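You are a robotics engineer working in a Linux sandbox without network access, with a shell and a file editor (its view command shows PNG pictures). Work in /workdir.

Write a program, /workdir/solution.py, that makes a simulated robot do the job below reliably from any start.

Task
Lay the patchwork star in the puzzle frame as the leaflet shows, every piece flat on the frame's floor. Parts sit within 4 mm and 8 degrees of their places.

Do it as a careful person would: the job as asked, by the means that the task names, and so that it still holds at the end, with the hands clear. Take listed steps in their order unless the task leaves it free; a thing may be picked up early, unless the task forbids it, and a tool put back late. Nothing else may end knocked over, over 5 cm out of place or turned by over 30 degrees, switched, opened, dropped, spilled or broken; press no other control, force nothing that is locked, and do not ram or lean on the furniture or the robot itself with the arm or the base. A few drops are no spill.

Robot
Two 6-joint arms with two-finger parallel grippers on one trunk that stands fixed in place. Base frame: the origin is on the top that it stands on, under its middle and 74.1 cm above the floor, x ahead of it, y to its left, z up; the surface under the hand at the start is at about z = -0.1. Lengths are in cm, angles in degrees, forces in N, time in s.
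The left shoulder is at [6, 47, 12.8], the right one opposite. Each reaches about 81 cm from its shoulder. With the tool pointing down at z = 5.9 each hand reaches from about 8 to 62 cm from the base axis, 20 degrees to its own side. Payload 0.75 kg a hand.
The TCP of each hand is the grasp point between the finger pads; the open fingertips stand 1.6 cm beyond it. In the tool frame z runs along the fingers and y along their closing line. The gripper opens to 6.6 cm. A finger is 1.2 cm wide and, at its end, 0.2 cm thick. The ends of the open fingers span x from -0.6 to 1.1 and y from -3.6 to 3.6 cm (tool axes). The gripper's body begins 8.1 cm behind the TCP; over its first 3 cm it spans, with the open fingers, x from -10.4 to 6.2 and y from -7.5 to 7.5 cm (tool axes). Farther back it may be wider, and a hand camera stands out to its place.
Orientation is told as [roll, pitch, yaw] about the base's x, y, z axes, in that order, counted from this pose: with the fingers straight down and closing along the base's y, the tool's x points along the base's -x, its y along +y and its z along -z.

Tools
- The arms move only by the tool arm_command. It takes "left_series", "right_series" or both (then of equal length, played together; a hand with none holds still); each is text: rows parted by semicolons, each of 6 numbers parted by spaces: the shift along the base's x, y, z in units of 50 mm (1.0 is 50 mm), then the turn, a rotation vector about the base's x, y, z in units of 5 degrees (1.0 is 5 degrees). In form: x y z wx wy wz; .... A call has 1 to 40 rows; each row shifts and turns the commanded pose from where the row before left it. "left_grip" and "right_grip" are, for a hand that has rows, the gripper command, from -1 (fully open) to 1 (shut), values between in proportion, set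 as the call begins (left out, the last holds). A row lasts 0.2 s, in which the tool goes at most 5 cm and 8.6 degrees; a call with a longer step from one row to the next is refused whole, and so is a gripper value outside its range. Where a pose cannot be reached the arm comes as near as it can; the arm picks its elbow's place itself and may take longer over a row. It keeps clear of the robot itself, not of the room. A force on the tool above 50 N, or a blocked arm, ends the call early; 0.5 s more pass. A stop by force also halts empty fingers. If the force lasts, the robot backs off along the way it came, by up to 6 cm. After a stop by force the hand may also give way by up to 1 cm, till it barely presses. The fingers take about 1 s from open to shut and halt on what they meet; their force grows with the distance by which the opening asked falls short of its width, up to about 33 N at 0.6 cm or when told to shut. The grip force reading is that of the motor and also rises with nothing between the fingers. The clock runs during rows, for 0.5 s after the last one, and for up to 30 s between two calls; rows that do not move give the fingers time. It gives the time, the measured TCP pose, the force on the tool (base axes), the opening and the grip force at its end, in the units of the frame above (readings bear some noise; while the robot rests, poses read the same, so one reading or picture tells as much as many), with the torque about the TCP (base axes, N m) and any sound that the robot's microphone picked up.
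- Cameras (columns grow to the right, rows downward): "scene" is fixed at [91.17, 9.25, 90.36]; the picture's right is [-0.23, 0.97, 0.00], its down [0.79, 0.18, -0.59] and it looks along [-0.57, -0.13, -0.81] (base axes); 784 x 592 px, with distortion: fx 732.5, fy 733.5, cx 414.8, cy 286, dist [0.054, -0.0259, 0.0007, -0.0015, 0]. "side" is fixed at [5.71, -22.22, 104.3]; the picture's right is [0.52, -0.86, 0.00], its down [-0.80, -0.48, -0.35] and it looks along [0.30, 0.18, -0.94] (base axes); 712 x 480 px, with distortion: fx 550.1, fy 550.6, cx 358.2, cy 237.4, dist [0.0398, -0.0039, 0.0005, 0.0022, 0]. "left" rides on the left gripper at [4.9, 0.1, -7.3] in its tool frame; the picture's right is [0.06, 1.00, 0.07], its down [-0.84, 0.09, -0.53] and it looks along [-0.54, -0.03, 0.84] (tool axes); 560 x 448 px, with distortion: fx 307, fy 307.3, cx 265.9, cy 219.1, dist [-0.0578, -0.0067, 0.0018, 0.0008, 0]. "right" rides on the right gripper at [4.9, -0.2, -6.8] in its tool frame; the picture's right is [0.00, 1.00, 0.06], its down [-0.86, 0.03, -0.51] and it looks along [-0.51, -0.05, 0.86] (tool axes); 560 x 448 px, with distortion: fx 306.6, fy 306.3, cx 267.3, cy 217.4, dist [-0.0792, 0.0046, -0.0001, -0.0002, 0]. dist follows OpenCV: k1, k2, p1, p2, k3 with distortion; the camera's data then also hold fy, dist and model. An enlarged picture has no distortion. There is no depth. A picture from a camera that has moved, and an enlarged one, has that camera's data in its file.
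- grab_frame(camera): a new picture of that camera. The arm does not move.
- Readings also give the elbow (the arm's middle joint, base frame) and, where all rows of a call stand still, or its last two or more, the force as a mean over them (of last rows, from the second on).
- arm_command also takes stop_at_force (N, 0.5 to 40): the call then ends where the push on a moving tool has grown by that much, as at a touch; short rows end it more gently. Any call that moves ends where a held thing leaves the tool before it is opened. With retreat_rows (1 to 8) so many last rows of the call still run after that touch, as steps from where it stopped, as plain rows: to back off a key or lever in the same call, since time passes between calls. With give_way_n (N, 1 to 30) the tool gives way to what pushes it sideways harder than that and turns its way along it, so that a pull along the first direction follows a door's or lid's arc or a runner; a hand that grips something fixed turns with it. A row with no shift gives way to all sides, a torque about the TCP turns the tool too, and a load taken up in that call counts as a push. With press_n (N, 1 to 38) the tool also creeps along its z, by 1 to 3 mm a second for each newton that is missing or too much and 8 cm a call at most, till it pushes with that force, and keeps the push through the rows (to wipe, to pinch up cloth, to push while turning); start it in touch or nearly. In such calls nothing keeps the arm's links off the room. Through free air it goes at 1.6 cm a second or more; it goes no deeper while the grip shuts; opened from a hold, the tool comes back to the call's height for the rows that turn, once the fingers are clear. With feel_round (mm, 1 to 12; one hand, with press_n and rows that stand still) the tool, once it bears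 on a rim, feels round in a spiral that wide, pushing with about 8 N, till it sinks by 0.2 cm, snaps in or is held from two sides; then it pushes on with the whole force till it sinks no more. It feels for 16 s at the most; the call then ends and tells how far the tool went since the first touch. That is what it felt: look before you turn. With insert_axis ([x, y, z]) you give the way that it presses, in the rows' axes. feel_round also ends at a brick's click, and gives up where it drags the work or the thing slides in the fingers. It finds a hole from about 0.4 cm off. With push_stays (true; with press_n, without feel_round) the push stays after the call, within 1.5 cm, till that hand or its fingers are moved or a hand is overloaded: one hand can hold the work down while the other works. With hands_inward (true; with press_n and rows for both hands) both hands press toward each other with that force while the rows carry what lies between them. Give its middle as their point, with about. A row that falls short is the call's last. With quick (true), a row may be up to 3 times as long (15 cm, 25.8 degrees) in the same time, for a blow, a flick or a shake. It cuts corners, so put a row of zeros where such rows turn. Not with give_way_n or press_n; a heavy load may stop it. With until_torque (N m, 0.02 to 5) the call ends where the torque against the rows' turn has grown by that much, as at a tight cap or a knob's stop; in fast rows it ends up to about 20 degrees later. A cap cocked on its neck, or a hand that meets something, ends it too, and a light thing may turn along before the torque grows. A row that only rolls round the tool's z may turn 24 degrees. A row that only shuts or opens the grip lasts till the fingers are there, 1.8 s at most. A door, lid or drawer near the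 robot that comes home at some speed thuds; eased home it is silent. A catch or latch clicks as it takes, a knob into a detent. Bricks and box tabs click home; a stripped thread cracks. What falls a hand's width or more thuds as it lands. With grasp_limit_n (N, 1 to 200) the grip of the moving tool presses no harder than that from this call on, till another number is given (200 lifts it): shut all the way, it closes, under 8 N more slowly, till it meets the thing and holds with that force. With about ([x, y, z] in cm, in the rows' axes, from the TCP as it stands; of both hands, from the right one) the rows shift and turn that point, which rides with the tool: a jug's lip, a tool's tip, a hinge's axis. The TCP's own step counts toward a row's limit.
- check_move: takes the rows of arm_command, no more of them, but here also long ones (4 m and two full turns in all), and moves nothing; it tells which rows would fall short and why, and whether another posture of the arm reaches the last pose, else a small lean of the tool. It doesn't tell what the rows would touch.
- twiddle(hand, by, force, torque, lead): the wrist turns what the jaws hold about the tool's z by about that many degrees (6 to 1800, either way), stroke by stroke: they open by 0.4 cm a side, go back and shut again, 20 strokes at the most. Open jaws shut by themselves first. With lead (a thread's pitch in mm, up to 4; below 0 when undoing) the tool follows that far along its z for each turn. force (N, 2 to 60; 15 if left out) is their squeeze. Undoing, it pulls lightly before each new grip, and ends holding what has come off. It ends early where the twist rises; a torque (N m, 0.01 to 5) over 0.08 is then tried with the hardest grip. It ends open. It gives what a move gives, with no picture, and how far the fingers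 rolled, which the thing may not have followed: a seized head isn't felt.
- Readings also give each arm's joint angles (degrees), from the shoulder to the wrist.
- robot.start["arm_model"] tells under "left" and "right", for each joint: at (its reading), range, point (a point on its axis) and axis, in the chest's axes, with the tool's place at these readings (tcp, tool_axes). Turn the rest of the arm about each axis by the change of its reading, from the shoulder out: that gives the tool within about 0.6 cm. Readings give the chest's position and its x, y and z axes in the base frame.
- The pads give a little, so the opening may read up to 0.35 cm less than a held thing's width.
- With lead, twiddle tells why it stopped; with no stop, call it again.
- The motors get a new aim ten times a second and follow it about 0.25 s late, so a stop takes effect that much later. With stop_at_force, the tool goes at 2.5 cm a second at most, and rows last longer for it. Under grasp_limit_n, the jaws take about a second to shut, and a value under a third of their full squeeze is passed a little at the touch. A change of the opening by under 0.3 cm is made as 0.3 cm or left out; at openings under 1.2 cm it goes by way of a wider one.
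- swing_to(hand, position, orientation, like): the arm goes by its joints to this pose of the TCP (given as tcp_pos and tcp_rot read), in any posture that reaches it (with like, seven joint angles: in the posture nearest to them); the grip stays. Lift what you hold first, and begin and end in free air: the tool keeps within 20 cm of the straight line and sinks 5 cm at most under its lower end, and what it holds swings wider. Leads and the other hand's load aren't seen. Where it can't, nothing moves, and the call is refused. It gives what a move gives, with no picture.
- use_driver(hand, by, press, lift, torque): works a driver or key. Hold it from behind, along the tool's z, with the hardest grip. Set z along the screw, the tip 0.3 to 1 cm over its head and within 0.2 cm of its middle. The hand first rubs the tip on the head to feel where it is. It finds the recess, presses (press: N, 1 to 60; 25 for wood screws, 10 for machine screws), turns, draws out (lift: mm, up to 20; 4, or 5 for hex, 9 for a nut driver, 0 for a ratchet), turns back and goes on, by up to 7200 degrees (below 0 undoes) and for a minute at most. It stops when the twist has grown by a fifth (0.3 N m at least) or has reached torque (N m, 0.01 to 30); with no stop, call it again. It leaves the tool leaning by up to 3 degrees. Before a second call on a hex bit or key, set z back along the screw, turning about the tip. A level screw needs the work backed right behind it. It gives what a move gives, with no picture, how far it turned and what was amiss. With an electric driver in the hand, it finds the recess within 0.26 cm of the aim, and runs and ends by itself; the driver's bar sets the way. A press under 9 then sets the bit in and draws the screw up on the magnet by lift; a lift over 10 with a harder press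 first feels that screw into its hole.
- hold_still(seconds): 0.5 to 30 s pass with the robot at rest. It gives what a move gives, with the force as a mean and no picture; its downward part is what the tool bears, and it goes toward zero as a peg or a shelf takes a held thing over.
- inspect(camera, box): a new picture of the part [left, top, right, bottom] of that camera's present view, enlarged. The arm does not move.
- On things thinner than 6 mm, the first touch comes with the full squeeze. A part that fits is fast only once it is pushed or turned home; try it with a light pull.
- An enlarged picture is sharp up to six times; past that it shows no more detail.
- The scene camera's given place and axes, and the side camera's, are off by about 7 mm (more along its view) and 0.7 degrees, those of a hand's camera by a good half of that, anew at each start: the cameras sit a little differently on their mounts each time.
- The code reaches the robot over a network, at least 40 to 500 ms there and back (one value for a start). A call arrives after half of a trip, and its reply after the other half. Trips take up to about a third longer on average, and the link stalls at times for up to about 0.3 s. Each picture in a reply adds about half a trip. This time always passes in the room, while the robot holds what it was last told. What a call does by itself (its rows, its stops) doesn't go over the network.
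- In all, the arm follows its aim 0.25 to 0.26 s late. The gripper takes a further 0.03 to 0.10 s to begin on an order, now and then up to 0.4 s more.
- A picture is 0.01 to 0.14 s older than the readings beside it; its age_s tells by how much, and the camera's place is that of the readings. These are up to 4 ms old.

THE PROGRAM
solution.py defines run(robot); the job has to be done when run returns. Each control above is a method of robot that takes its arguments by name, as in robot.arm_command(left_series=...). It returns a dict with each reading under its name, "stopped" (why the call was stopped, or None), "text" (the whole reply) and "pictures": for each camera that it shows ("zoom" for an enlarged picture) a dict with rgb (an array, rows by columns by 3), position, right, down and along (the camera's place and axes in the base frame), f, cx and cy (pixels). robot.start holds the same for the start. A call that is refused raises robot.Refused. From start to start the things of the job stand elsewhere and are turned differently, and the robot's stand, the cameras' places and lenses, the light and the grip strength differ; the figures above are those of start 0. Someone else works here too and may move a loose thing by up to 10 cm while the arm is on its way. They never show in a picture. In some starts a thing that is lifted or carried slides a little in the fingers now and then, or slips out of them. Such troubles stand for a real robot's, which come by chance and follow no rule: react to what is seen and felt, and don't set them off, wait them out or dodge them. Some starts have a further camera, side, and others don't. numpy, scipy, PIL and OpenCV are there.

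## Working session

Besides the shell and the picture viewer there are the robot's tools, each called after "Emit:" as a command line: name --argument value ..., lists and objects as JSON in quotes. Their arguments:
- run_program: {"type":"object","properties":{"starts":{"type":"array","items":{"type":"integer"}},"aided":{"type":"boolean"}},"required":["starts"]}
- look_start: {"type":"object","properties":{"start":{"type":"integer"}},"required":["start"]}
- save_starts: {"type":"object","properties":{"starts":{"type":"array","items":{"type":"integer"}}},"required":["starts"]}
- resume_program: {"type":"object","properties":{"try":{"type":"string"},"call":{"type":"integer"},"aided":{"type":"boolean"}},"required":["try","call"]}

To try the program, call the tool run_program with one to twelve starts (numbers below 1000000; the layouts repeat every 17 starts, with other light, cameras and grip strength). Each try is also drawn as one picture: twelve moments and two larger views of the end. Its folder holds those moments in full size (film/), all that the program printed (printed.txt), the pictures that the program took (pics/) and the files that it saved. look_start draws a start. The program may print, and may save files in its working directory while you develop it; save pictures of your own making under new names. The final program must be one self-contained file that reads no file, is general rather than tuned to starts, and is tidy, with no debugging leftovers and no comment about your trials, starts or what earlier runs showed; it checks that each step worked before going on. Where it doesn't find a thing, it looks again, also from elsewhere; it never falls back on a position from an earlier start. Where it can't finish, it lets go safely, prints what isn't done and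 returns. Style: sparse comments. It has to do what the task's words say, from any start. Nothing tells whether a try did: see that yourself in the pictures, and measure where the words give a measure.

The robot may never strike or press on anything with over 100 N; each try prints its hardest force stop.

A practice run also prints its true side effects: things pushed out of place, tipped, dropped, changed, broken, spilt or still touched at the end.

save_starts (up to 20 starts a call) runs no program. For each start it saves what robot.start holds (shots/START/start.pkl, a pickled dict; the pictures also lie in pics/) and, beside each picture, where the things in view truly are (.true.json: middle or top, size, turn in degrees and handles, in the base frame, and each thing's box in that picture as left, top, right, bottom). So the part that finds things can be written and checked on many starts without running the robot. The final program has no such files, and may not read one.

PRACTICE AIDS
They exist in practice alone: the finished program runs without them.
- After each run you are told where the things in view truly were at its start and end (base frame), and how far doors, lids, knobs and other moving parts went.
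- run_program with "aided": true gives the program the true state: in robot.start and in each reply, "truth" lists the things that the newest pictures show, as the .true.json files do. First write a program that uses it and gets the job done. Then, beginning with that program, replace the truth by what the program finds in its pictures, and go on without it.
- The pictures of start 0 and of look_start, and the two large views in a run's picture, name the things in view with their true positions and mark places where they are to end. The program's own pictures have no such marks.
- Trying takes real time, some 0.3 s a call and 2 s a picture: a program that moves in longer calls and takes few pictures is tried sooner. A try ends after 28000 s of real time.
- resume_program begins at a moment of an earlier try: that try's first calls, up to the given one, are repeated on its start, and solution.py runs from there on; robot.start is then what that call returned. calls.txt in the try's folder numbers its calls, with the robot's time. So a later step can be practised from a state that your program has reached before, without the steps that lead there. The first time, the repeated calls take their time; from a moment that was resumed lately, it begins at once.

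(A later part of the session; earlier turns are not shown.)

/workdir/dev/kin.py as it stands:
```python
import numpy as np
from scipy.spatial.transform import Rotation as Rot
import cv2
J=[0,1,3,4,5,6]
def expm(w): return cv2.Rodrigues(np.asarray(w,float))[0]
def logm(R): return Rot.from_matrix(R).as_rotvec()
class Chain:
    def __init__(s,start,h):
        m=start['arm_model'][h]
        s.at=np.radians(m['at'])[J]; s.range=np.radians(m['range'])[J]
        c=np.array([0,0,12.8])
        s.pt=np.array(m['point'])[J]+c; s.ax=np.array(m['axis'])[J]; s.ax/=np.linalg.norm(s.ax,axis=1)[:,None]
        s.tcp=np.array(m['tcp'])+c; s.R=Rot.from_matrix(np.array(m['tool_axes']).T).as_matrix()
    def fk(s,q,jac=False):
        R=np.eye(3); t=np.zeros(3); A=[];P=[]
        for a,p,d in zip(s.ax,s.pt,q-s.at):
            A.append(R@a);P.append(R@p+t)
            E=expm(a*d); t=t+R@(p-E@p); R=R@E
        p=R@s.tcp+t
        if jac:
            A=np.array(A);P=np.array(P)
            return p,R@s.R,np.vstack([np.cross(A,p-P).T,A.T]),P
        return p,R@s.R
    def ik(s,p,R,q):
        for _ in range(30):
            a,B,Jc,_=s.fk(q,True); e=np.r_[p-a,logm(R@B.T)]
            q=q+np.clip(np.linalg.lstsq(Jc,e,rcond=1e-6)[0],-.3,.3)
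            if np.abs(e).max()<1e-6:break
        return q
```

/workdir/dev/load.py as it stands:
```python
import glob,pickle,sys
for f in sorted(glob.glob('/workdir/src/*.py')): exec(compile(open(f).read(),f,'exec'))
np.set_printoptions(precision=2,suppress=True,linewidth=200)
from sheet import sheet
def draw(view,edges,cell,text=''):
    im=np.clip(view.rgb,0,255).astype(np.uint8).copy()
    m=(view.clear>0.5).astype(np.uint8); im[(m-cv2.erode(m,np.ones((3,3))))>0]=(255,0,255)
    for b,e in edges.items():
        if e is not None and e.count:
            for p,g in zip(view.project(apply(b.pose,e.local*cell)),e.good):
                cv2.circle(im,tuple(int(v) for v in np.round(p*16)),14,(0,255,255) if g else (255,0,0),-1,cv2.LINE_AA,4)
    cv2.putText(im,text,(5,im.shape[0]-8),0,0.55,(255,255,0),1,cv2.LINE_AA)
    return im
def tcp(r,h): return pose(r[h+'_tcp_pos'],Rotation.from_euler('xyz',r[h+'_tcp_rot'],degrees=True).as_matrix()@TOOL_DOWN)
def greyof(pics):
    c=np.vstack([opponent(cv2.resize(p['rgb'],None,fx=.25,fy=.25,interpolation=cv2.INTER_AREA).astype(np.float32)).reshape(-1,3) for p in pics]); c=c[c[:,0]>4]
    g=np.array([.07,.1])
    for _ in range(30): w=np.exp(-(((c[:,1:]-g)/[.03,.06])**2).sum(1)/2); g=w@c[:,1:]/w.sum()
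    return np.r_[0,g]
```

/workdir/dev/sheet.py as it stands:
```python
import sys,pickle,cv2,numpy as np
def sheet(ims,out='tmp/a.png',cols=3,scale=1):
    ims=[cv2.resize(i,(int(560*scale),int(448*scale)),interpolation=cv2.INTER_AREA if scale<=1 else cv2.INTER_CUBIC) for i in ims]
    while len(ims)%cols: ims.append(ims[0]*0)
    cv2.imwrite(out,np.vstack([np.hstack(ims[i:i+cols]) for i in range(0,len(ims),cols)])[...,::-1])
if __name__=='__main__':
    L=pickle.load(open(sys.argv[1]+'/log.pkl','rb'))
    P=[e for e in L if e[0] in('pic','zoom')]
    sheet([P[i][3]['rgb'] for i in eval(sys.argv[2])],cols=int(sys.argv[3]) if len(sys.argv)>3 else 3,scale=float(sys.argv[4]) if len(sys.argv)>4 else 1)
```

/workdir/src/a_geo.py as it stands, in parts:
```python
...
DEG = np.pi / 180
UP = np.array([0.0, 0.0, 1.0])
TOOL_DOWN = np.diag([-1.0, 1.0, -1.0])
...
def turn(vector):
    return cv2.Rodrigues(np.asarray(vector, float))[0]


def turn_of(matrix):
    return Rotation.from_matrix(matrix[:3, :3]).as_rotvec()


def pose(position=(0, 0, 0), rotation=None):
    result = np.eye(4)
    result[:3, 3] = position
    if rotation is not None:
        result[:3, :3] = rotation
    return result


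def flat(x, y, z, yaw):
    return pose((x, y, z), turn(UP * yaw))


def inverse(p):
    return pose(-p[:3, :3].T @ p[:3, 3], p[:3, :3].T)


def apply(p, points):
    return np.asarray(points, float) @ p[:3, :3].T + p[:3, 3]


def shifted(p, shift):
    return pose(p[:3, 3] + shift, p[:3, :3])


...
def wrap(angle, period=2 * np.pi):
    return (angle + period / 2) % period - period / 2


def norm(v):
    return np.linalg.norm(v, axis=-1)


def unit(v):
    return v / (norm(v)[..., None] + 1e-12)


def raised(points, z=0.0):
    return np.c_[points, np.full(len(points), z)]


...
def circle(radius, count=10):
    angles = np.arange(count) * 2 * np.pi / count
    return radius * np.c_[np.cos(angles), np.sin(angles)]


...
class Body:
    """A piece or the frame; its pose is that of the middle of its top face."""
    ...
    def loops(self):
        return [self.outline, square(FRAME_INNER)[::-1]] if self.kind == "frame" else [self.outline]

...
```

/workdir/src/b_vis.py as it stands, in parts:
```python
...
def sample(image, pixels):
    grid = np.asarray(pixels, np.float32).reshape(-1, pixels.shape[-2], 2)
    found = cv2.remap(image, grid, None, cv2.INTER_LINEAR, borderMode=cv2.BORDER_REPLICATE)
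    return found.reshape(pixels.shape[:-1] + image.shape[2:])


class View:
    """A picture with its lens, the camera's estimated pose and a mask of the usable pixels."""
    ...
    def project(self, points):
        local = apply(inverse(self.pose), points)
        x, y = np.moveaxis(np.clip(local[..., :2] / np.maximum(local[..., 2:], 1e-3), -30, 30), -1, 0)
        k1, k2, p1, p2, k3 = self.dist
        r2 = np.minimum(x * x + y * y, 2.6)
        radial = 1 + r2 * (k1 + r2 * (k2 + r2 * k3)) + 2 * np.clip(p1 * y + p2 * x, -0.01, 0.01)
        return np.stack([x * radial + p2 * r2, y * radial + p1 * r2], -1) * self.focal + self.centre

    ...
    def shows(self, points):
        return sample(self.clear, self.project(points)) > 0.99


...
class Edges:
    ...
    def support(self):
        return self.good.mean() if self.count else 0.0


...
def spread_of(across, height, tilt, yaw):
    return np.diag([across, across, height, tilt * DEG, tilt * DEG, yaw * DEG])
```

View /workdir/tmp/a.png

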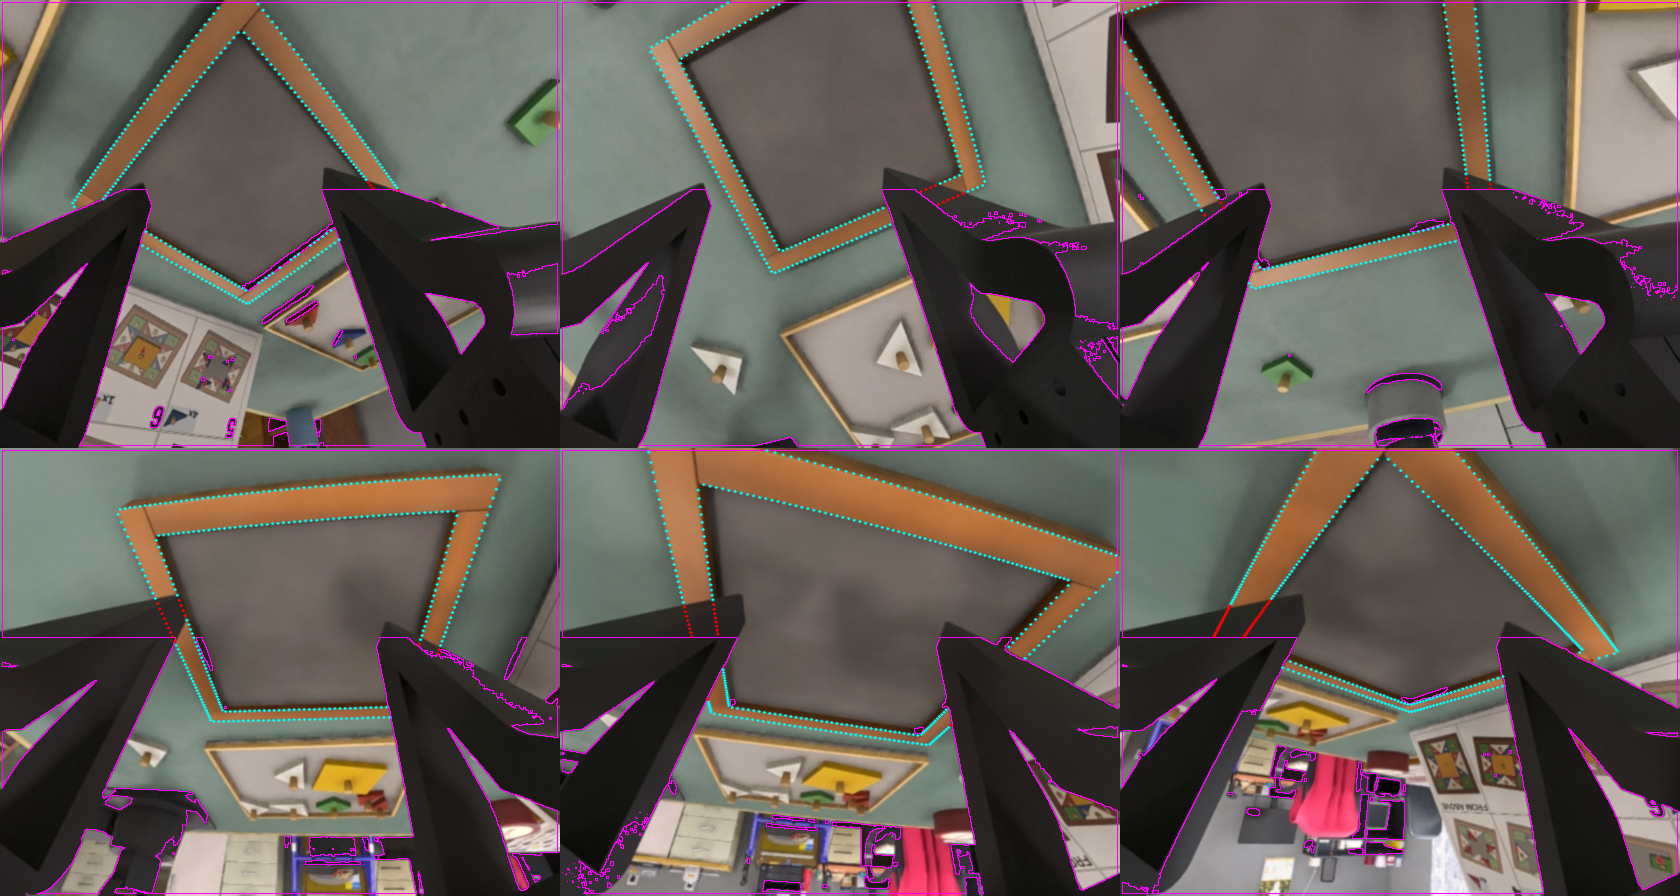

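```bash
cd /workdir/dev; cat > an3.py <<'E'
from load import *
from kin import Chain,J
D=pickle.load(open('../tmp/poses.pkl','rb'))
for key in sorted({d[:2] for d in D}):
    S=[d for d in D if d[:2]==key and d[7]>.8]; h=key[1]; C=Chain({'arm_model':S[0][8]},h)
    A=[];B=[];W=[];P=[]
    for d in S:
        T=tcp(d[3],h); q=np.radians(d[3][h+'_joint angles'])[J]; _,_,Jc,_=C.fk(q,True)
        X=d[5]@inverse(d[4]); W.append(turn_of(X)/DEG); P.append(apply(X,T[:3,3])-T[:3,3])
        A.append(np.c_[Jc[3:],T[:3,:3]*.15,np.eye(3)*.15]); B.append(np.c_[Jc[:3]*DEG*.5,T[:3,:3]*.4,np.eye(3)*.3])
    for M,Y,s in((A,W,.1),(B,P,.05)):
        M=np.vstack(M);Y=np.concatenate(Y); x=np.linalg.solve(M.T@M+np.eye(M.shape[1])*s*s,M.T@Y); print(key,x,'res',(Y-M@x).reshape(-1,3).std(0))
E
python an3.py; python an2.py 005_start0 | cut -c1-100 | sed -n '8,45p' | awk 'NR%2==0'
```

```text
('007_start2', 'left') [-0.28  0.11  0.11 -0.53 -0.29 -0.39  1.55 -0.55  0.06  0.31 -0.77  0.04] res [0.12 0.11 0.04]
('007_start2', 'left') [-0.17  0.13  0.29 -1.05 -0.24 -0.    1.21 -0.59 -1.19 -0.66 -0.77 -0.16] res [0.04 0.04 0.02]
('007_start2', 'right') [ 0.25 -0.1  -0.1   1.24 -1.07  0.54 -1.21  0.95  0.09  0.66  0.26  0.04] res [0.12 0.1  0.03]
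('007_start2', 'right') [ 0.56  0.65 -1.09  1.69 -1.42  0.   -0.02 -0.38 -0.44 -0.27 -1.46 -0.21] res [0.04 0.04 0.02]
('007_start4', 'left') [ 0.64  0.19  0.19 -4.33 -1.45  1.32  1.62 -0.83 -0.2   0.8  -1.41 -0.1 ] res [0.11 0.12 0.04]
('007_start4', 'left') [ 0.73  0.81 -0.83 -5.82 -2.22  0.    1.31 -0.09 -1.27 -2.99 -2.39 -0.99] res [0.04 0.06 0.05]
('007_start4', 'right') [-0.1  -0.22 -0.22  1.51 -1.12  3.35  0.51 -0.56  0.49  0.6   0.93 -0.01] res [0.17 0.14 0.04]
('007_start4', 'right') [ 0.25  0.54 -0.98  2.8  -2.02  0.    1.29  0.49 -1.26 -0.79 -1.54  0.19] res [0.04 0.05 0.03]
frame [59 34 69  1 78  4] dp [ 0.31 -0.15 -0.56] dw [-0.97  1.05 -4.07] sup 0.97 in/out -0.01 0.00
step [59 34 69  1 78  4] dp [ 0.31 -0.16 -0.56] dw [-0.92  1.05 -4.07] sup 0.98 in/out -0.01 0.02
step [59 34 68  1 79  4] dp [ 0.31 -0.16 -0.55] dw [-0.91  1.11 -4.06] sup 0.99 in/out -0.03 0.01
step [58 34 68  1 79  3] dp [ 0.35 -0.15 -0.56] dw [-0.86  1.18 -4.09] sup 0.99 in/out -0.02 -0.00
step [58 34 68  1 78  3] dp [ 0.3  -0.15 -0.56] dw [-0.87  1.19 -4.07] sup 0.99 in/out -0.02 0.02
step [59 34 69  1 78  4] dp [ 0.32 -0.14 -0.56] dw [-0.93  1.03 -4.07] sup 0.98 in/out -0.00 0.03
step [59 34 69  1 78  4] dp [ 0.29 -0.16 -0.57] dw [-0.93  1.04 -4.07] sup 0.99 in/out -0.01 0.02
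step [59 34 68  1 78  4] dp [ 0.31 -0.14 -0.54] dw [-0.9   1.06 -4.08] sup 1.00 in/out -0.01 0.03
step [59 34 68  1 79  4] dp [ 0.33 -0.16 -0.57] dw [-0.87  1.13 -4.08] sup 0.99 in/out 0.02 0.01
step [59 35 66  1 79  4] dp [ 0.33 -0.15 -0.57] dw [-0.86  1.11 -4.08] sup 0.99 in/out 0.00 0.03
step [59 35 68  1 79  4] dp [ 0.32 -0.18 -0.58] dw [-0.9   1.04 -4.06] sup 0.99 in/out 0.01 0.01
step [59 34 69  1 78  4] dp [ 0.32 -0.16 -0.54] dw [-0.95  1.01 -4.07] sup 0.98 in/out -0.02 0.04
step [59 34 69  1 78  4] dp [ 0.3  -0.15 -0.56] dw [-0.93  1.08 -4.07] sup 0.99 in/out -0.02 0.01
step [59 34 69  1 78  4] dp [ 0.31 -0.13 -0.56] dw [-0.94  1.11 -4.08] sup 0.99 in/out 0.02 0.01
step [59 34 69  1 79  4] dp [ 0.32 -0.16 -0.56] dw [-0.92  1.07 -4.07] sup 0.99 in/out -0.01 0.04
step [59 34 68  1 79  4] dp [ 0.3  -0.15 -0.55] dw [-0.92  1.1  -4.06] sup 1.00 in/out -0.00 0.01
step [59 34 68  1 79  4] dp [ 0.32 -0.15 -0.54] dw [-0.87  1.12 -4.07] sup 1.00 in/out 0.01 -0.02
step [59 34 69  1 78  4] dp [ 0.32 -0.15 -0.55] dw [-0.88  1.18 -4.09] sup 0.99 in/out -0.01 0.02
step [59 34 69  1 78  4] dp [ 0.32 -0.17 -0.55] dw [-0.92  1.09 -4.07] sup 0.99 in/out -0.01 0.03
```

```bash
cd /workdir/dev; cat > fing.py <<'E'
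from load import *
from scipy.optimize import least_squares, minimize
S=[]
for s in range(20):
    d=pickle.load(open(f'../shots/{s}/start.pkl','rb'))
    for h in('left','right'):
        v=View(d['pictures'][h]); v.pose=inverse(tcp(d,h))@v.pose; S.append([v,d[h+'_opening'],v.pose.copy(),len(S)])
for run,h,i in(('006_start0','right',1),('007_start2','left',4),('007_start2','right',5),('007_start4','left',8),('007_start4','right',9)):
    L=pickle.load(open(f'../runs/{run}/log.pkl','rb'))
    P=[e for e in L if e[0]=='pic' and e[1]==h and e[2] in('piece','above','shut')][:2]
    for e in P:
        v=View(e[3]); v.pose=inverse(tcp(e[4],h))@v.pose; S.append([v,e[4][h+'_opening'],v.pose.copy(),i]); print(e[4][h+'_opening'],v.pose[:3,3]-S[i][2][:3,3],end=';')
def model(m): return np.array([[m[0],m[1],-1.5],[m[2],m[3],1.6],[m[2],0,1.6],[m[4],0,1.6],[m[5],m[6],-2.]])
def outline(v,o,M,t):
    out=[];nn=[]
    for sg in(-1,1):
        P=M*[1,sg,1]+[0,sg*o/2,0]-t
        for a,b,n in zip(P[:-1],P[1:],(14,2,6,14)):
            X=a+np.linspace(.12,.88,n)[:,None]*(b-a); p=v.project(X); tg=unit(v.project(X+.01*(b-a))-p)
            out.append(p); nn.append(sg*tg@np.array([[0.,1],[-1,0]]))
    return np.vstack(out),np.vstack(nn)
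m=np.array([1.2,1.8,.5,.15,-.5,-1.0,0]); T=np.zeros((40,3))
for it in range(4):
    meas=[]
    for v,o,c,i in S:
        Lg=np.log(np.clip(v.rgb.max(-1),35,110))
        if it<2 and o>6:
            for sg in(8,3):
                B=cv2.GaussianBlur(Lg,(0,0),sg)
                def f(t):
                    p,n=outline(v,o,model(m),t); return -(sample(B,p+sg*n)-sample(B,p-sg*n)).mean()+.02*t@t
                T[i]=minimize(f,T[i],method='Nelder-Mead',options=dict(initial_simplex=T[i]+np.r_[np.zeros((1,3)),np.eye(3)*.2],xatol=.01,fatol=1e-3)).x
        p,n=outline(v,o,model(m),T[i]); W=(20,10,5,3)[it]; k=np.arange(-W,W+.1,.25)
        I=np.clip(v.rgb.max(-1),0,110 if it<2 else 255)
        g=sample(I,p[:,None]+(k+1)[:,None]*n[:,None])-sample(I,p[:,None]+(k-1)[:,None]*n[:,None])
        meas.append((p+k[g.argmax(1)][:,None]*n,g.max(1)>12))
    def res(x):
        TT=x[7:].reshape(-1,3); r=[]
        for (v,o,c,i),(q,ok) in zip(S,meas):
            p,n=outline(v,o,model(x[:7]),TT[i]); r.append(((q-p)*n).sum(1)*ok)
        return np.r_[np.concatenate(r),x[7:]/.25,x[6]*100]
    from scipy.sparse import lil_matrix
    sp=np.zeros((len(S)*72+121,127)); sp[:len(S)*72,:7]=1; sp[-1,6]=1; sp[-121:-1,7:]=np.eye(120)
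    for j,s in enumerate(S): sp[j*72:j*72+72,7+3*s[3]:10+3*s[3]]=1
    r=least_squares(res,np.r_[m,T.ravel()],loss='soft_l1',f_scale=1,jac_sparsity=sp,max_nfev=25); m=r.x[:7]; T=r.x[7:].reshape(-1,3)
    print('\n',m,np.percentile(np.abs(r.fun[:-121]),[50,90]),T.mean(0),T.std(0))
print(T[[1,4,5,8,9]])
ims=[]
for v,o,c,i in [S[j] for j in(2,11,20,41,42,47)]:
    im=v.rgb.astype(np.uint8).copy()
    for p in outline(v,o,model(m),T[i])[0]: cv2.circle(im,tuple(int(a) for a in p.round()),1,(255,0,0),-1)
    ims.append(im)
sheet(ims,'../tmp/a.png',scale=.8)
E
python fing.py
```

```text
3.6 [-0.03  0.03 -0.02];0.0 [-0.   -0.01 -0.05];4.0 [-0.01  0.02 -0.01];4.0 [-0.    0.03 -0.01];4.0 [-0.04  0.01 -0.07];4.0 [ 0.01  0.04 -0.02];4.0 [-0.02 -0.04  0.06];4.0 [-0.03 -0.02  0.02];4.0 [-0.    0.02 -0.  ];4.0 [ 0.    0.02 -0.02];
 [ 1.43  1.49  0.8   0.14 -0.19 -1.3   0.26] [0.41 1.43] [-0.01 -0.03 -0.07] [0.31 0.2  0.37]

 [ 1.42  1.5   0.8   0.14 -0.19 -1.31  0.27] [0.4  1.37] [-0.01 -0.04 -0.06] [0.3  0.21 0.35]

 [ 1.46  1.41  0.8   0.15 -0.21 -1.3   0.26] [0.33 1.14] [-0.01 -0.04 -0.09] [0.3  0.21 0.34]

 [ 1.46  1.41  0.8   0.15 -0.21 -1.3   0.26] [0.28 1.05] [-0.01 -0.04 -0.09] [0.3  0.21 0.34]
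[[-0.29  0.03  0.52]
 [ 0.38 -0.23 -0.2 ]
 [-0.08 -0.2   0.14]
 [ 0.43 -0.04 -0.33]
 [ 0.49  0.14 -0.48]]
```

View /workdir/tmp/a.png

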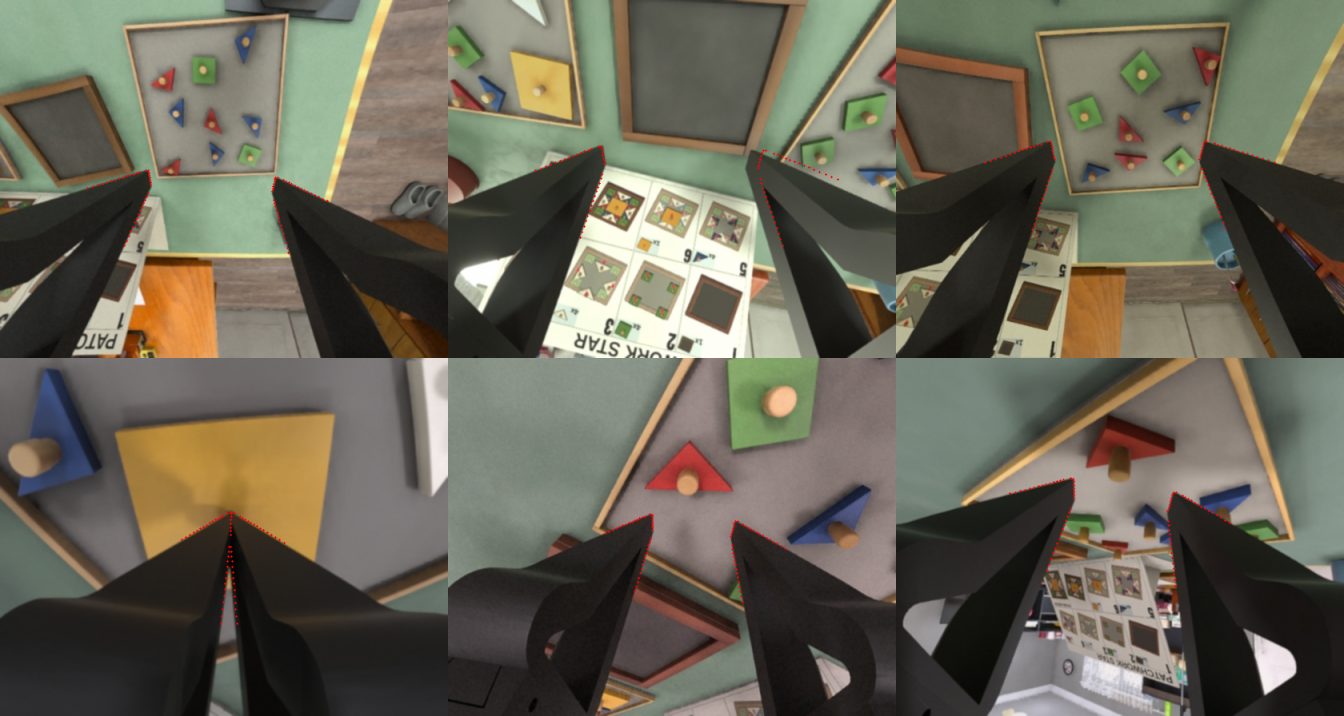

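```bash
cd /workdir/dev; cat >> load.py <<'E'
KIND={'puzzle frame':'frame','large square':'yellow','small square':'green','large triangle':'white','red triangle':'red','blue triangle':'blue'}
def truth_body(t):
    k=KIND[t['name']]; z0,z1=t['foot_top_z']; P=flat(*t['centre'][:2],z1 if k=='frame' else z0+(z1-z0)*THICKNESS/(THICKNESS+KNOB_HEIGHT),t['yaw']*DEG)
    if 'tri' in t['name']: P=P@pose([-t['size'][0]/6,-t['size'][0]/6,0])
    return Body(k,P)
E
cat > an4.py <<'E'
from load import *
ims=[]
def grad(v,X,X2):
    p=v.project(X); n=unit(v.project(X2)-p)@np.array([[0.,1],[-1,0]]); ok=v.shows(X)
    return norm(np.log(sample(v.rgb,p+n)+10)-np.log(sample(v.rgb,p-n)+10))[ok]
for run in ('007_start2','007_start4'):
    L=pickle.load(open(f'../runs/{run}/log.pkl','rb'))
    cell=L[0][1]['truth'][0]['size'][0]/2/FRAME_OUTER
    for h in ('right','left'):
        g=greyof([e[3] for e in L if e[0]=='pic' and e[1]==h])
        for e in [e for e in L if e[0]=='pic' and e[1]==h][9:]:
            v=View(e[3],g); T=tcp(e[4],h); B=[truth_body(t) for t in e[5] if t['name'] in KIND]
            v.clear[195:]=0
            if e[2]=='frame': B=B[:1]; v.clear[195:400,200:330]=1
            B=sorted([b for b in B if norm(b.pose[:2,3]-T[:2,3])<14],key=lambda b:norm(v.project(b.pose[None,:3,3])[0]-[280,120]))
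            fit(v,B,cell,spread_of(1,1,4,4),reach=(40,15))
            ed,_,cov=fit(v,B,cell,spread_of(1,1,4,4),{b:spread_of(.1,.0,0,1) for b in B},reach=(8,4))
            b=B[0]; eye=apply(inverse(b.pose),v.pose[:3,3])/cell; loop=b.loops()[-1]; ts=np.arange(.12,.45,.002); sc=[]
            for t in ts:
                G=[np.zeros(1)]
                for a,c in zip(loop,np.roll(loop,-1,0)):
                    n=unit(c-a)@np.array([[0.,-1],[1,0]])
                    if (eye[:2]-a)@n>.3*eye[2]:
                        X=raised(a+np.linspace(.15,.85,30)[:,None]*(c-a),-t); G.append(grad(v,apply(b.pose,X*cell),apply(b.pose,(X+np.r_[(c-a)*.01,0])*cell)))
                sc.append(np.concatenate(G).mean())
            kn=[]
            if b.kind!='frame':
                d=unit(eye[:2]); s=np.array([-d[1],d[0]]); rs=np.arange(.08,.2,.002)
                for z in(.03,.1,.15,.2,.3):
                    kn.append(rs[np.argmax([sum(grad(v,apply(b.pose,np.array([[*(s*r*q),z]])*cell),apply(b.pose,np.array([[*(s*r*q),z+.01]])*cell)).sum() for q in(-1,1)) for r in rs])])
            print(b.kind,'%.2f t %.3f %.2f'%(ed[b].support(),ts[np.argmax(sc)],max(sc)),np.array(kn)*45)
            im=draw(v,ed,cell)
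            for b in B:
                if b.kind!='frame': cv2.polylines(im,[(v.project(apply(b.pose,raised(circle(KNOB_RADIUS,20),KNOB_HEIGHT)*cell))*16).astype(np.int32)],True,(255,255,255),1,cv2.LINE_AA,4)
            if e[2]!='frame': ims.append(im)
cv2.imwrite('../tmp/a.png',np.vstack([np.hstack([ims[i][:220] for i in r]) for r in((1,5,7),(9,15,17),(19,22,23))])[...,::-1])
E
python an4.py | sort | paste - - 
```

```text
blue 0.85 t 0.200 0.61 [4.86 5.58 5.94 6.3  5.85]	blue 0.98 t 0.198 0.76 [5.49 5.85 5.94 6.03 6.03]
blue 1.00 t 0.120 0.00 [6.3  6.48 6.39 6.57 6.39]	blue 1.00 t 0.120 0.00 [6.75 6.84 6.66 6.66 6.84]
frame 0.85 t 0.154 0.85 []	frame 0.87 t 0.346 0.42 []
frame 0.91 t 0.150 0.56 []	frame 0.93 t 0.150 0.48 []
frame 0.93 t 0.312 0.33 []	frame 0.95 t 0.156 0.91 []
frame 0.95 t 0.322 0.48 []	frame 0.96 t 0.162 1.26 []
frame 0.96 t 0.262 0.41 []	frame 0.96 t 0.282 0.57 []
frame 0.97 t 0.138 0.51 []	frame 0.97 t 0.142 0.45 []
frame 0.97 t 0.328 0.33 []	frame 0.99 t 0.156 0.73 []
frame 1.00 t 0.158 0.51 []	frame 1.00 t 0.160 0.33 []
green 1.00 t 0.120 0.00 [6.39 6.66 6.66 6.75 6.57]	green 1.00 t 0.120 0.00 [6.57 6.66 6.66 6.57 6.39]
green 1.00 t 0.204 0.78 [5.13 5.49 6.3  6.21 6.21]	green 1.00 t 0.210 0.50 [3.6 3.6 3.6 3.6 3.6]
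red 0.91 t 0.202 1.18 [5.13 6.03 6.03 5.94 6.21]	red 0.96 t 0.200 0.84 [4.86 5.49 6.12 6.3  3.6 ]
red 0.97 t 0.120 0.00 [6.3  6.75 6.75 6.75 6.57]	red 0.98 t 0.206 0.72 [4.68 5.22 6.03 6.12 6.39]
red 1.00 t 0.120 0.00 [6.39 6.48 6.48 6.57 6.57]	red 1.00 t 0.120 0.00 [6.48 6.3  6.48 6.39 6.03]
red 1.00 t 0.120 0.00 [6.57 6.66 6.66 6.75 6.48]	red 1.00 t 0.204 0.94 [3.6 3.6 3.6 3.6 3.6]
white 0.95 t 0.120 0.00 [5.76 6.12 6.39 6.48 6.66]	white 1.00 t 0.120 0.00 [6.03 6.48 6.48 6.57 6.66]
white 1.00 t 0.204 0.36 [5.31 5.4  6.21 6.21 6.48]	white 1.00 t 0.262 0.28 [5.31 5.49 6.3  6.12 6.03]
yellow 0.88 t 0.120 0.00 [6.03 6.75 6.57 6.48 6.57]	yellow 0.95 t 0.200 0.49 [5.22 5.58 6.12 6.12 6.21]
yellow 0.98 t 0.198 0.63 [5.49 5.67 6.21 6.3  6.39]	yellow 0.99 t 0.120 0.00 [6.57 6.66 6.66 6.57 6.48]
```

View /workdir/tmp/a.png

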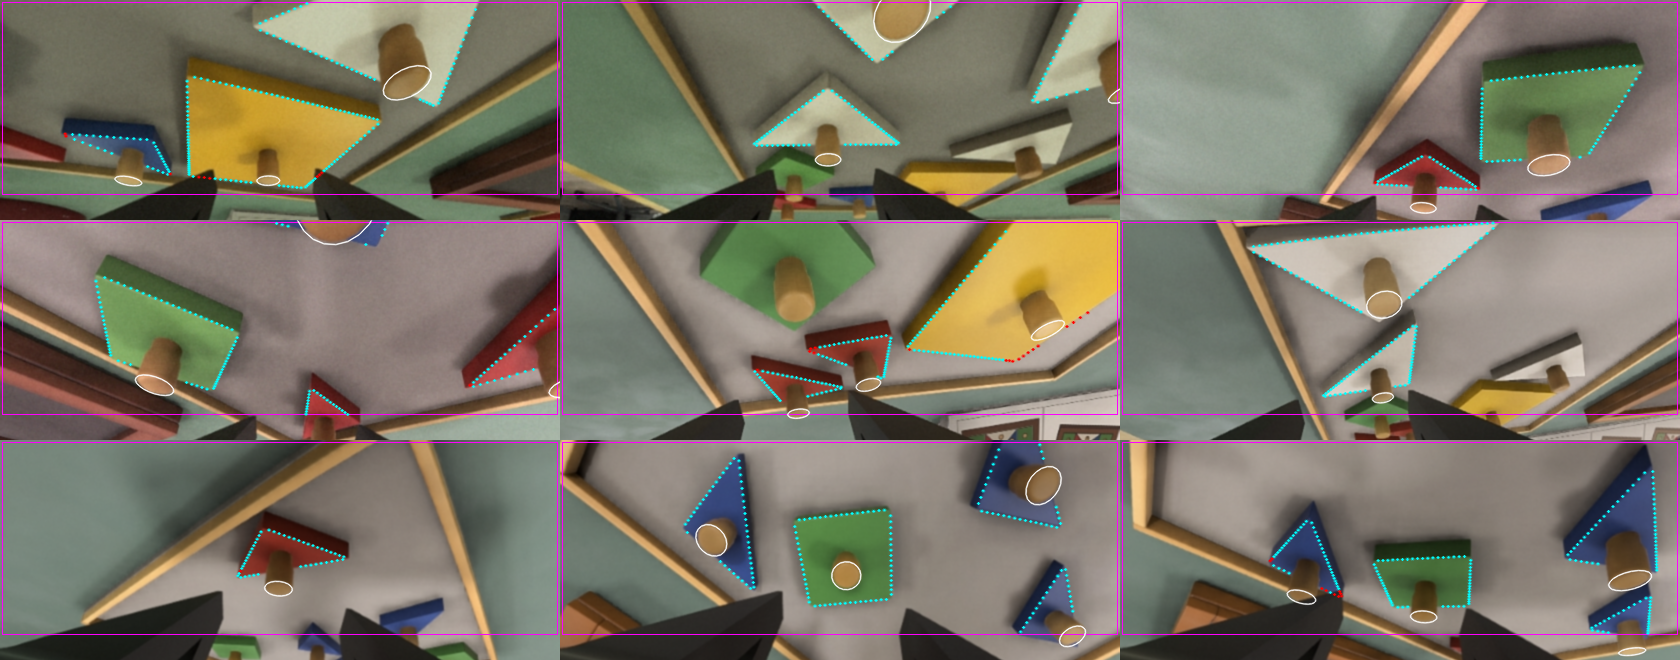

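```bash
cd /workdir; sed -i 's/^THICKNESS = .*/THICKNESS = 0.2/; s/^KNOB_HEIGHT = .*/KNOB_HEIGHT = 0.42/; s/^KNOB_RADIUS = .*/KNOB_RADIUS = 0.138/; s/^FRAME_DEPTH = .*/FRAME_DEPTH = 0.156/' src/a_geo.py
cat > src/d_arm.py <<'E'
def about_x(angle):
    return turn((angle, 0, 0))


def about_y(angle):
    return turn((0, angle, 0))


def tool_axes(yaw, lean=0.0):
    """Fingers down, closing across the yaw direction and leaning along it."""
    return turn(UP * yaw) @ about_y(-lean) @ TOOL_DOWN


class Chain:
    """Closed-form kinematics of waist, shoulder, elbow and a three-axis wrist."""

    JOINTS = [0, 1, 3, 4, 5, 6]

    def __init__(self, model, chest):
        at = np.radians(model["at"])[self.JOINTS]
        points, axes = np.array(model["point"])[self.JOINTS], np.array(model["axis"])[self.JOINTS]
        tool = Rotation.from_matrix(np.array(model["tool_axes"]).T).as_matrix()
        upper, fore = points[2] - points[1], points[4] - points[2]
        heading = np.arctan2(-axes[1, 0], axes[1, 1])
        outward = turn(UP * heading)[:, 0]
        dips = [np.arctan2(-link[2], link @ outward) for link in (upper, fore)]
        self.range = np.radians(model["range"])[self.JOINTS]
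        self.shoulder = points[1] + chest
        self.links = norm(upper), norm(fore)
        self.hand = tool.T @ (model["tcp"] - points[4])
        self.signs = np.sign([axes[0, 2], 1, 1, axes[3] @ fore, 1, axes[5] @ tool[:, 2]])
        self.zero = np.r_[[heading, dips[0], dips[1] - dips[0]] - (self.signs * at)[:3], 0, 0, 0]
        self.flange = np.eye(3)
        self.flange = self.forward(at)[:3, :3].T @ tool

    def forward(self, joints):
        a = self.signs * joints + self.zero
        upper = turn(UP * a[0]) @ about_y(a[1])
        fore = upper @ about_y(a[2])
        tool = fore @ about_x(a[3]) @ about_y(a[4]) @ about_x(a[5]) @ self.flange
        return pose(self.shoulder + upper[:, 0] * self.links[0] + fore[:, 0] * self.links[1] + tool @ self.hand, tool)

    def joints(self, tool):
        wrist = apply(tool, -self.hand) - self.shoulder
        a, b = self.links
        bend = np.arccos(np.clip((wrist @ wrist - a * a - b * b) / (2 * a * b), -1, 1))
        heading = np.arctan2(wrist[1], wrist[0])
        dip = np.arctan2(-wrist[2], norm(wrist[:2])) - np.arctan2(b * np.sin(bend), a + b * np.cos(bend))
        rest = (turn(UP * heading) @ about_y(dip + bend)).T @ tool[:3, :3] @ self.flange.T
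        angles = [heading, dip, bend, np.arctan2(rest[1, 0], -rest[2, 0]), np.arccos(np.clip(rest[0, 0], -1, 1)),
                  np.arctan2(rest[0, 1], rest[0, 2])]
        return wrap((angles - self.zero) * self.signs)


E
cat > solution.py <<'E'
import sys,os; sys.path.insert(0,'/workdir/dev')
from load import *
def run(robot):
    r=robot.start; h='right'; log=[]
    C=Chain(r['arm_model'][h],np.array(r['chest position'])); 
    print(C.joints(tcp(r,h))/DEG, r[h+'_joint angles'])
    print(robot.check_move(right_series='0 0 0 0 0 0; 0 0 -1 0 0 0'))
    print(robot.check_move(right_series='0 0 -3 0 0 0; 3 3 0 0 0 0')['text'])
    print(robot.check_move(right_series='0 0 -3.5 0 0 0; -4.8 -1 0 0 0 18')['text'])
    cmd=pose(r[h+'_tcp_pos'],TOOL_DOWN)
    robot.arm_command(left_series=';'.join(['0 .8 0 0 0 0']*5))
    def send(path,still=0):
        nonlocal cmd,r
        rows=[]
        for p in path:
            rows.append(' '.join('%.5f'%v for v in np.r_[(p[:3,3]-cmd[:3,3])/5,turn_of(p@inverse(cmd))/DEG/5])); cmd=p
        r=robot.arm_command(right_series=';'.join(rows+['0 0 0 0 0 0']*still))
        return C.joints(tcp(r,h))
    def goq(q,n,still=0):
        q0=C.joints(cmd); return send([C.forward(q0+(q-q0)*t) for t in np.linspace(0,1,n+1)[1:]],still)
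    for p,yaw,lean in(([33,-3,9],55,0),([42,3,9],55,25),([30,-25,9],-60,15)):
        q=C.joints(pose(p,tool_axes(yaw*DEG,lean*DEG))); a=goq(q,22); print('AT',q/DEG,(a-q)/DEG)
        s=np.array([1,-1,1,1,-1,1])*DEG
        for k,n,st in((0,1,3),(1.5,1,0),(1.5,1,3),(1.6,1,0),(1.7,1,0),(1.8,1,0),(2.0,1,0),(-1.5,1,0),(-1.5,1,3),(-1.6,1,0),(-1.7,1,0),(-2,1,0),(1.5,6,0),(-1.5,6,0),(0,1,0)):
            a=goq(q+k*s,n,st); print('%5.1f'%k,n,st,(a-q)/s-k)
E
```

```text
(no output)
```

Emit:
run_program --starts '[4]'

```text
start 4: the program crashed; ended at 37 s after 29 calls; force stops 0; side effects: none; picture: runs/008_start4/film.png
truly, at the start (base frame, cm): puzzle frame middle [35.9, 0.0, 0.7], turned -86.0 degrees; large square middle [43.6, -23.1, 1.5], turned 81.0 degrees; red triangle middle [23.4, 34.7, 1.5], turned -57.0 degrees; red triangle middle [47.7, -34.6, 1.5], turned -76.0 degrees; red triangle middle [43.2, 19.3, 1.5], turned -131.0 degrees; red triangle middle [48.8, -37.2, 1.5], turned 110.0 degrees; blue triangle middle [28.5, 20.1, 1.5], turned 4.0 degrees; blue triangle middle [33.7, 39.2, 1.5], turned 11.0 degrees; blue triangle middle [34.0, 31.8, 1.5], turned 44.0 degrees; blue triangle middle [42.0, 31.3, 1.5], turned 41.0 degrees; large triangle middle [13.3, -21.1, 1.0], turned 144.0 degrees; large triangle middle [26.2, -40.3, 1.5], turned 144.0 degrees; large triangle middle [36.3, -25.9, 1.5], turned -43.0 degrees; large triangle middle [34.0, -40.2, 1.5], turned -170.0 degrees; small square middle [10.2, 12.9, 1.0], turned -70.0 degrees; small square middle [32.4, 22.8, 1.5], turned 59.0 degrees
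truly, at the end (base frame, cm): puzzle frame middle [35.9, 0.0, 0.7], turned -86.0 degrees; large square middle [43.6, -23.1, 1.5], turned 81.0 degrees; red triangle middle [23.4, 34.7, 1.5], turned -57.0 degrees; red triangle middle [47.7, -34.6, 1.5], turned -76.0 degrees; red triangle middle [43.2, 19.3, 1.5], turned -131.0 degrees; red triangle middle [48.8, -37.2, 1.5], turned 110.0 degrees; blue triangle middle [28.5, 20.1, 1.5], turned 4.0 degrees; blue triangle middle [33.7, 39.2, 1.5], turned 11.0 degrees; blue triangle middle [34.0, 31.8, 1.5], turned 44.0 degrees; blue triangle middle [42.0, 31.3, 1.5], turned 41.0 degrees; large triangle middle [13.3, -21.1, 1.0], turned 144.0 degrees; large triangle middle [26.2, -40.3, 1.5], turned 144.0 degrees; large triangle middle [36.3, -25.9, 1.5], turned -43.0 degrees; large triangle middle [34.0, -40.2, 1.5], turned -170.0 degrees; small square middle [10.2, 12.9, 1.0], turned -70.0 degrees; small square middle [32.4, 22.8, 1.5], turned 59.0 degrees
40.11   0.11 108.46  62.43] [62.8, 32.9, 0.0, 40.0, 0.1, 108.5, 62.4]
{'stopped': None, 'text': 'every row is in reach', 'every row is in reach': '', 'pictures': {}}
right hand would fall short: row 2 (row 2: the arm is stretched; short by 12.2 cm and 0.0 degrees; no clear posture reaches the last pose from here)
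every row is in reach
AT [58.49 34.93 64.68 -0.01 80.43  3.44] [ 0.24 -0.18 -0.74 -0.06  1.63  0.05]
  0.0 1 3 [ 0.23  0.17 -0.76 -0.06 -1.64  0.04]
  1.5 1 0 [-0.25 -1.33 -1.16 -0.23 -2.03 -0.85]
  1.5 1 3 [-0.19 -1.32 -1.11 -0.23 -2.   -0.79]
  1.6 1 0 [-0.29 -1.42 -1.2  -0.32 -2.08 -0.79]
  1.7 1 0 [-0.35 -1.23 -0.6  -0.24 -1.46 -0.8 ]
  1.8 1 0 [-0.19 -1.29 -0.75 -0.34 -1.65 -0.73]
  2.0 1 0 [-0.21 -1.12 -0.46 -0.24 -1.6  -0.71]
 -1.5 1 0 [-0.07  0.15  0.29  0.28 -1.2  -0.02]
 -1.5 1 3 [-0.13 -0.12 -0.11  0.17 -1.53 -0.28]
 -1.6 1 0 [-0.02 -0.12 -0.18  0.26 -1.6  -0.37]
 -1.7 1 0 [ 0.08 -0.01 -0.08  0.36 -1.5  -0.37]
 -2.0 1 0 [ 0.24  0.07 -0.12  0.26 -1.73 -0.08]
  1.5 6 0 [-0.26 -1.32 -0.82 -0.11 -1.8  -0.68]
 -1.5 6 0 [ 0.05  0.37  0.48  0.36 -1.21 -0.42]
  0.0 1 0 [-0.16 -1.08 -0.34 -0.11 -1.27 -0.94]
AT [54.15 39.33 60.49  0.42 55.22 -1.06] [ 0.12 -0.07  0.    0.25  2.18 -0.48]
  0.0 1 3 [ 0.08  0.11  0.1   0.39 -2.02 -0.6 ]
  1.5 1 0 [ 0.15 -0.94 -0.1  -0.44 -1.63 -0.05]
  1.5 1 3 [ 0.15 -0.93 -0.09 -0.13 -1.63 -0.14]
  1.6 1 0 [ 0.05 -1.06 -0.26 -0.23 -1.97 -0.23]
  1.7 1 0 [-0.04 -1.13 -0.28  0.06 -1.92 -0.37]
  1.8 1 0 [-0.17 -1.25 -0.44  0.17 -2.04 -0.51]
  2.0 1 0 [-0.34 -1.5  -0.72 -0.05 -2.28 -0.68]
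Traceback (most recent call last):
  File "solution.py", line 25, in run
    a=goq(q+k*s,n,st); print('%5.1f'%k,n,st,(a-q)/s-k)
  File "solution.py", line 20, in goq
    q0=C.joints(cmd); return send([C.forward(q0+(q-q0)*t) for t in np.linspace(0,1,n+1)[1:]],still)
                             ~~~~^^^^^^^^^^^^^^^^^^^^^^^^^^^^^^^^^^^^^^^^^^^^^^^^^^^^^^^^^^^^^^^^^^
  File "solution.py", line 17, in send
    r=robot.arm_command(right_series=';'.join(rows+['0 0 0 0 0 0']*still))
Refused: row 1 steps farther than a row can; nothing moved
```

```bash
cd /workdir; head -14 runs/008_start4/printed.txt | cut -c1-700
```

```text
[ 62.85  32.84  40.11   0.11 108.46  62.43] [62.8, 32.9, 0.0, 40.0, 0.1, 108.5, 62.4]
{'stopped': None, 'text': 'every row is in reach', 'every row is in reach': '', 'pictures': {}}
right hand would fall short: row 2 (row 2: the arm is stretched; short by 12.2 cm and 0.0 degrees; no clear posture reaches the last pose from here)
every row is in reach
AT [58.49 34.93 64.68 -0.01 80.43  3.44] [ 0.24 -0.18 -0.74 -0.06  1.63  0.05]
  0.0 1 3 [ 0.23  0.17 -0.76 -0.06 -1.64  0.04]
  1.5 1 0 [-0.25 -1.33 -1.16 -0.23 -2.03 -0.85]
  1.5 1 3 [-0.19 -1.32 -1.11 -0.23 -2.   -0.79]
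  1.6 1 0 [-0.29 -1.42 -1.2  -0.32 -2.08 -0.79]
  1.7 1 0 [-0.35 -1.23 -0.6  -0.24 -1.46 -0.8 ]
  1.8 1 0 [-0.19 -1.29 -0.75 -0.34 -1.65 -0.73]
  2.0 1 0 [-0.21 -1.12 -0.46 -0.24 -1.6  -0.71]
 -1.5 1 0 [-0.07  0.15  0.29  0.28 -1.2  -0.02]
 -1.5 1 3 [-0.13 -0.12 -0.11  0.17 -1.53 -0.28]
```

```bash
cd /workdir; cat > solution.py <<'E'
import sys,os; sys.path.insert(0,'/workdir/dev')
from load import *
def run(robot):
    r=robot.start; h='right'; log=[]
    C=Chain(r['arm_model'][h],np.array(r['chest position'])); 
    cmd=pose(r[h+'_tcp_pos'],TOOL_DOWN)
    robot.arm_command(left_series=';'.join(['0 .8 0 0 0 0']*5))
    def send(qs,tag,still=0):
        nonlocal cmd,r
        rows=[]
        for q in qs:
            p=C.forward(q)
            rows.append(' '.join('%.5f'%v for v in np.r_[(p[:3,3]-cmd[:3,3])/5,turn_of(p@inverse(cmd))/DEG/5])); cmd=p
        r=robot.arm_command(right_series=';'.join(rows+['0 0 0 0 0 0']*still))
        log.append((tag,q,C.joints(tcp(r,h)),cmd,tcp(r,h),r))
    def line(q,n):
        q0=C.joints(cmd); return [q0+(q-q0)*t for t in np.linspace(0,1,n+1)[1:]]
    rng=np.random.default_rng(0)
    q=C.joints(pose([40,0,9],tool_axes(55*DEG,20*DEG))); send(line(q,22),'at')
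    for j in range(6):
        for k in list(range(1,14))+list(range(12,-14,-1))+[-6,0]:
            send([q+np.eye(6)[j]*k*.12*DEG],('ramp',j))
    d=np.array([.45,.9,.65,.4,.4,.5])*DEG
    for mode in range(4):
        for i in range(10):
            g=C.joints(shifted(C.forward(q),rng.normal(size=3)*.4))
            if mode==0: amp=[1.5,-1.4,1.3,-1.2,1.1,-1,.9,-.8,.7,-.6,.5,-.3,0]
            if mode==1: amp=np.repeat([1.4,-1.25,1.1,-.95,.8,-.65,.5,0],2)
            if mode==2: amp=np.linspace(2.4,0,25)*(-1)**np.arange(25)
            if mode==3: amp=[.5,1,1,1,0,-.5,-1,-1,-1,0]
            send(line(g,2)+[g+a*d for a in amp],('dither',mode))
    pickle.dump(log,open('log.pkl','wb'))
E
cat > dev/an5.py <<'E'
from load import *
img=np.full((800,1500,3),255,np.uint8)
for n,run in enumerate(sys.argv[1:]):
    L=pickle.load(open(f'../runs/{run}/log.pkl','rb')); q0=L[0][1]
    for j in range(6):
        S=[e for e in L if e[0]==('ramp',j)]; x=np.array([e[1][j]-q0[j] for e in S])/DEG
        for k,col in zip(range(6),[(255,0,0),(0,160,0),(0,0,255),(200,200,0),(200,0,200),(0,160,255)]):
            y=np.array([e[2][k] for e in S])/DEG; y-=y.mean()
            P=np.c_[125+250*j+x*70,200+400*n-y*120].astype(np.int32); cv2.polylines(img,[P],False,col,2 if k==j else 1)
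    for m in range(4):
        S=[e for e in L if e[0]==('dither',m)]
        E=np.array([e[4][:3,3]-e[3][:3,3] for e in S]); print(run,m,E.mean(0),E.std(0),np.std([e[2]-e[1] for e in S],0)/DEG)
cv2.imwrite('../tmp/a.png',img)
E
```

```text
(no output)
```

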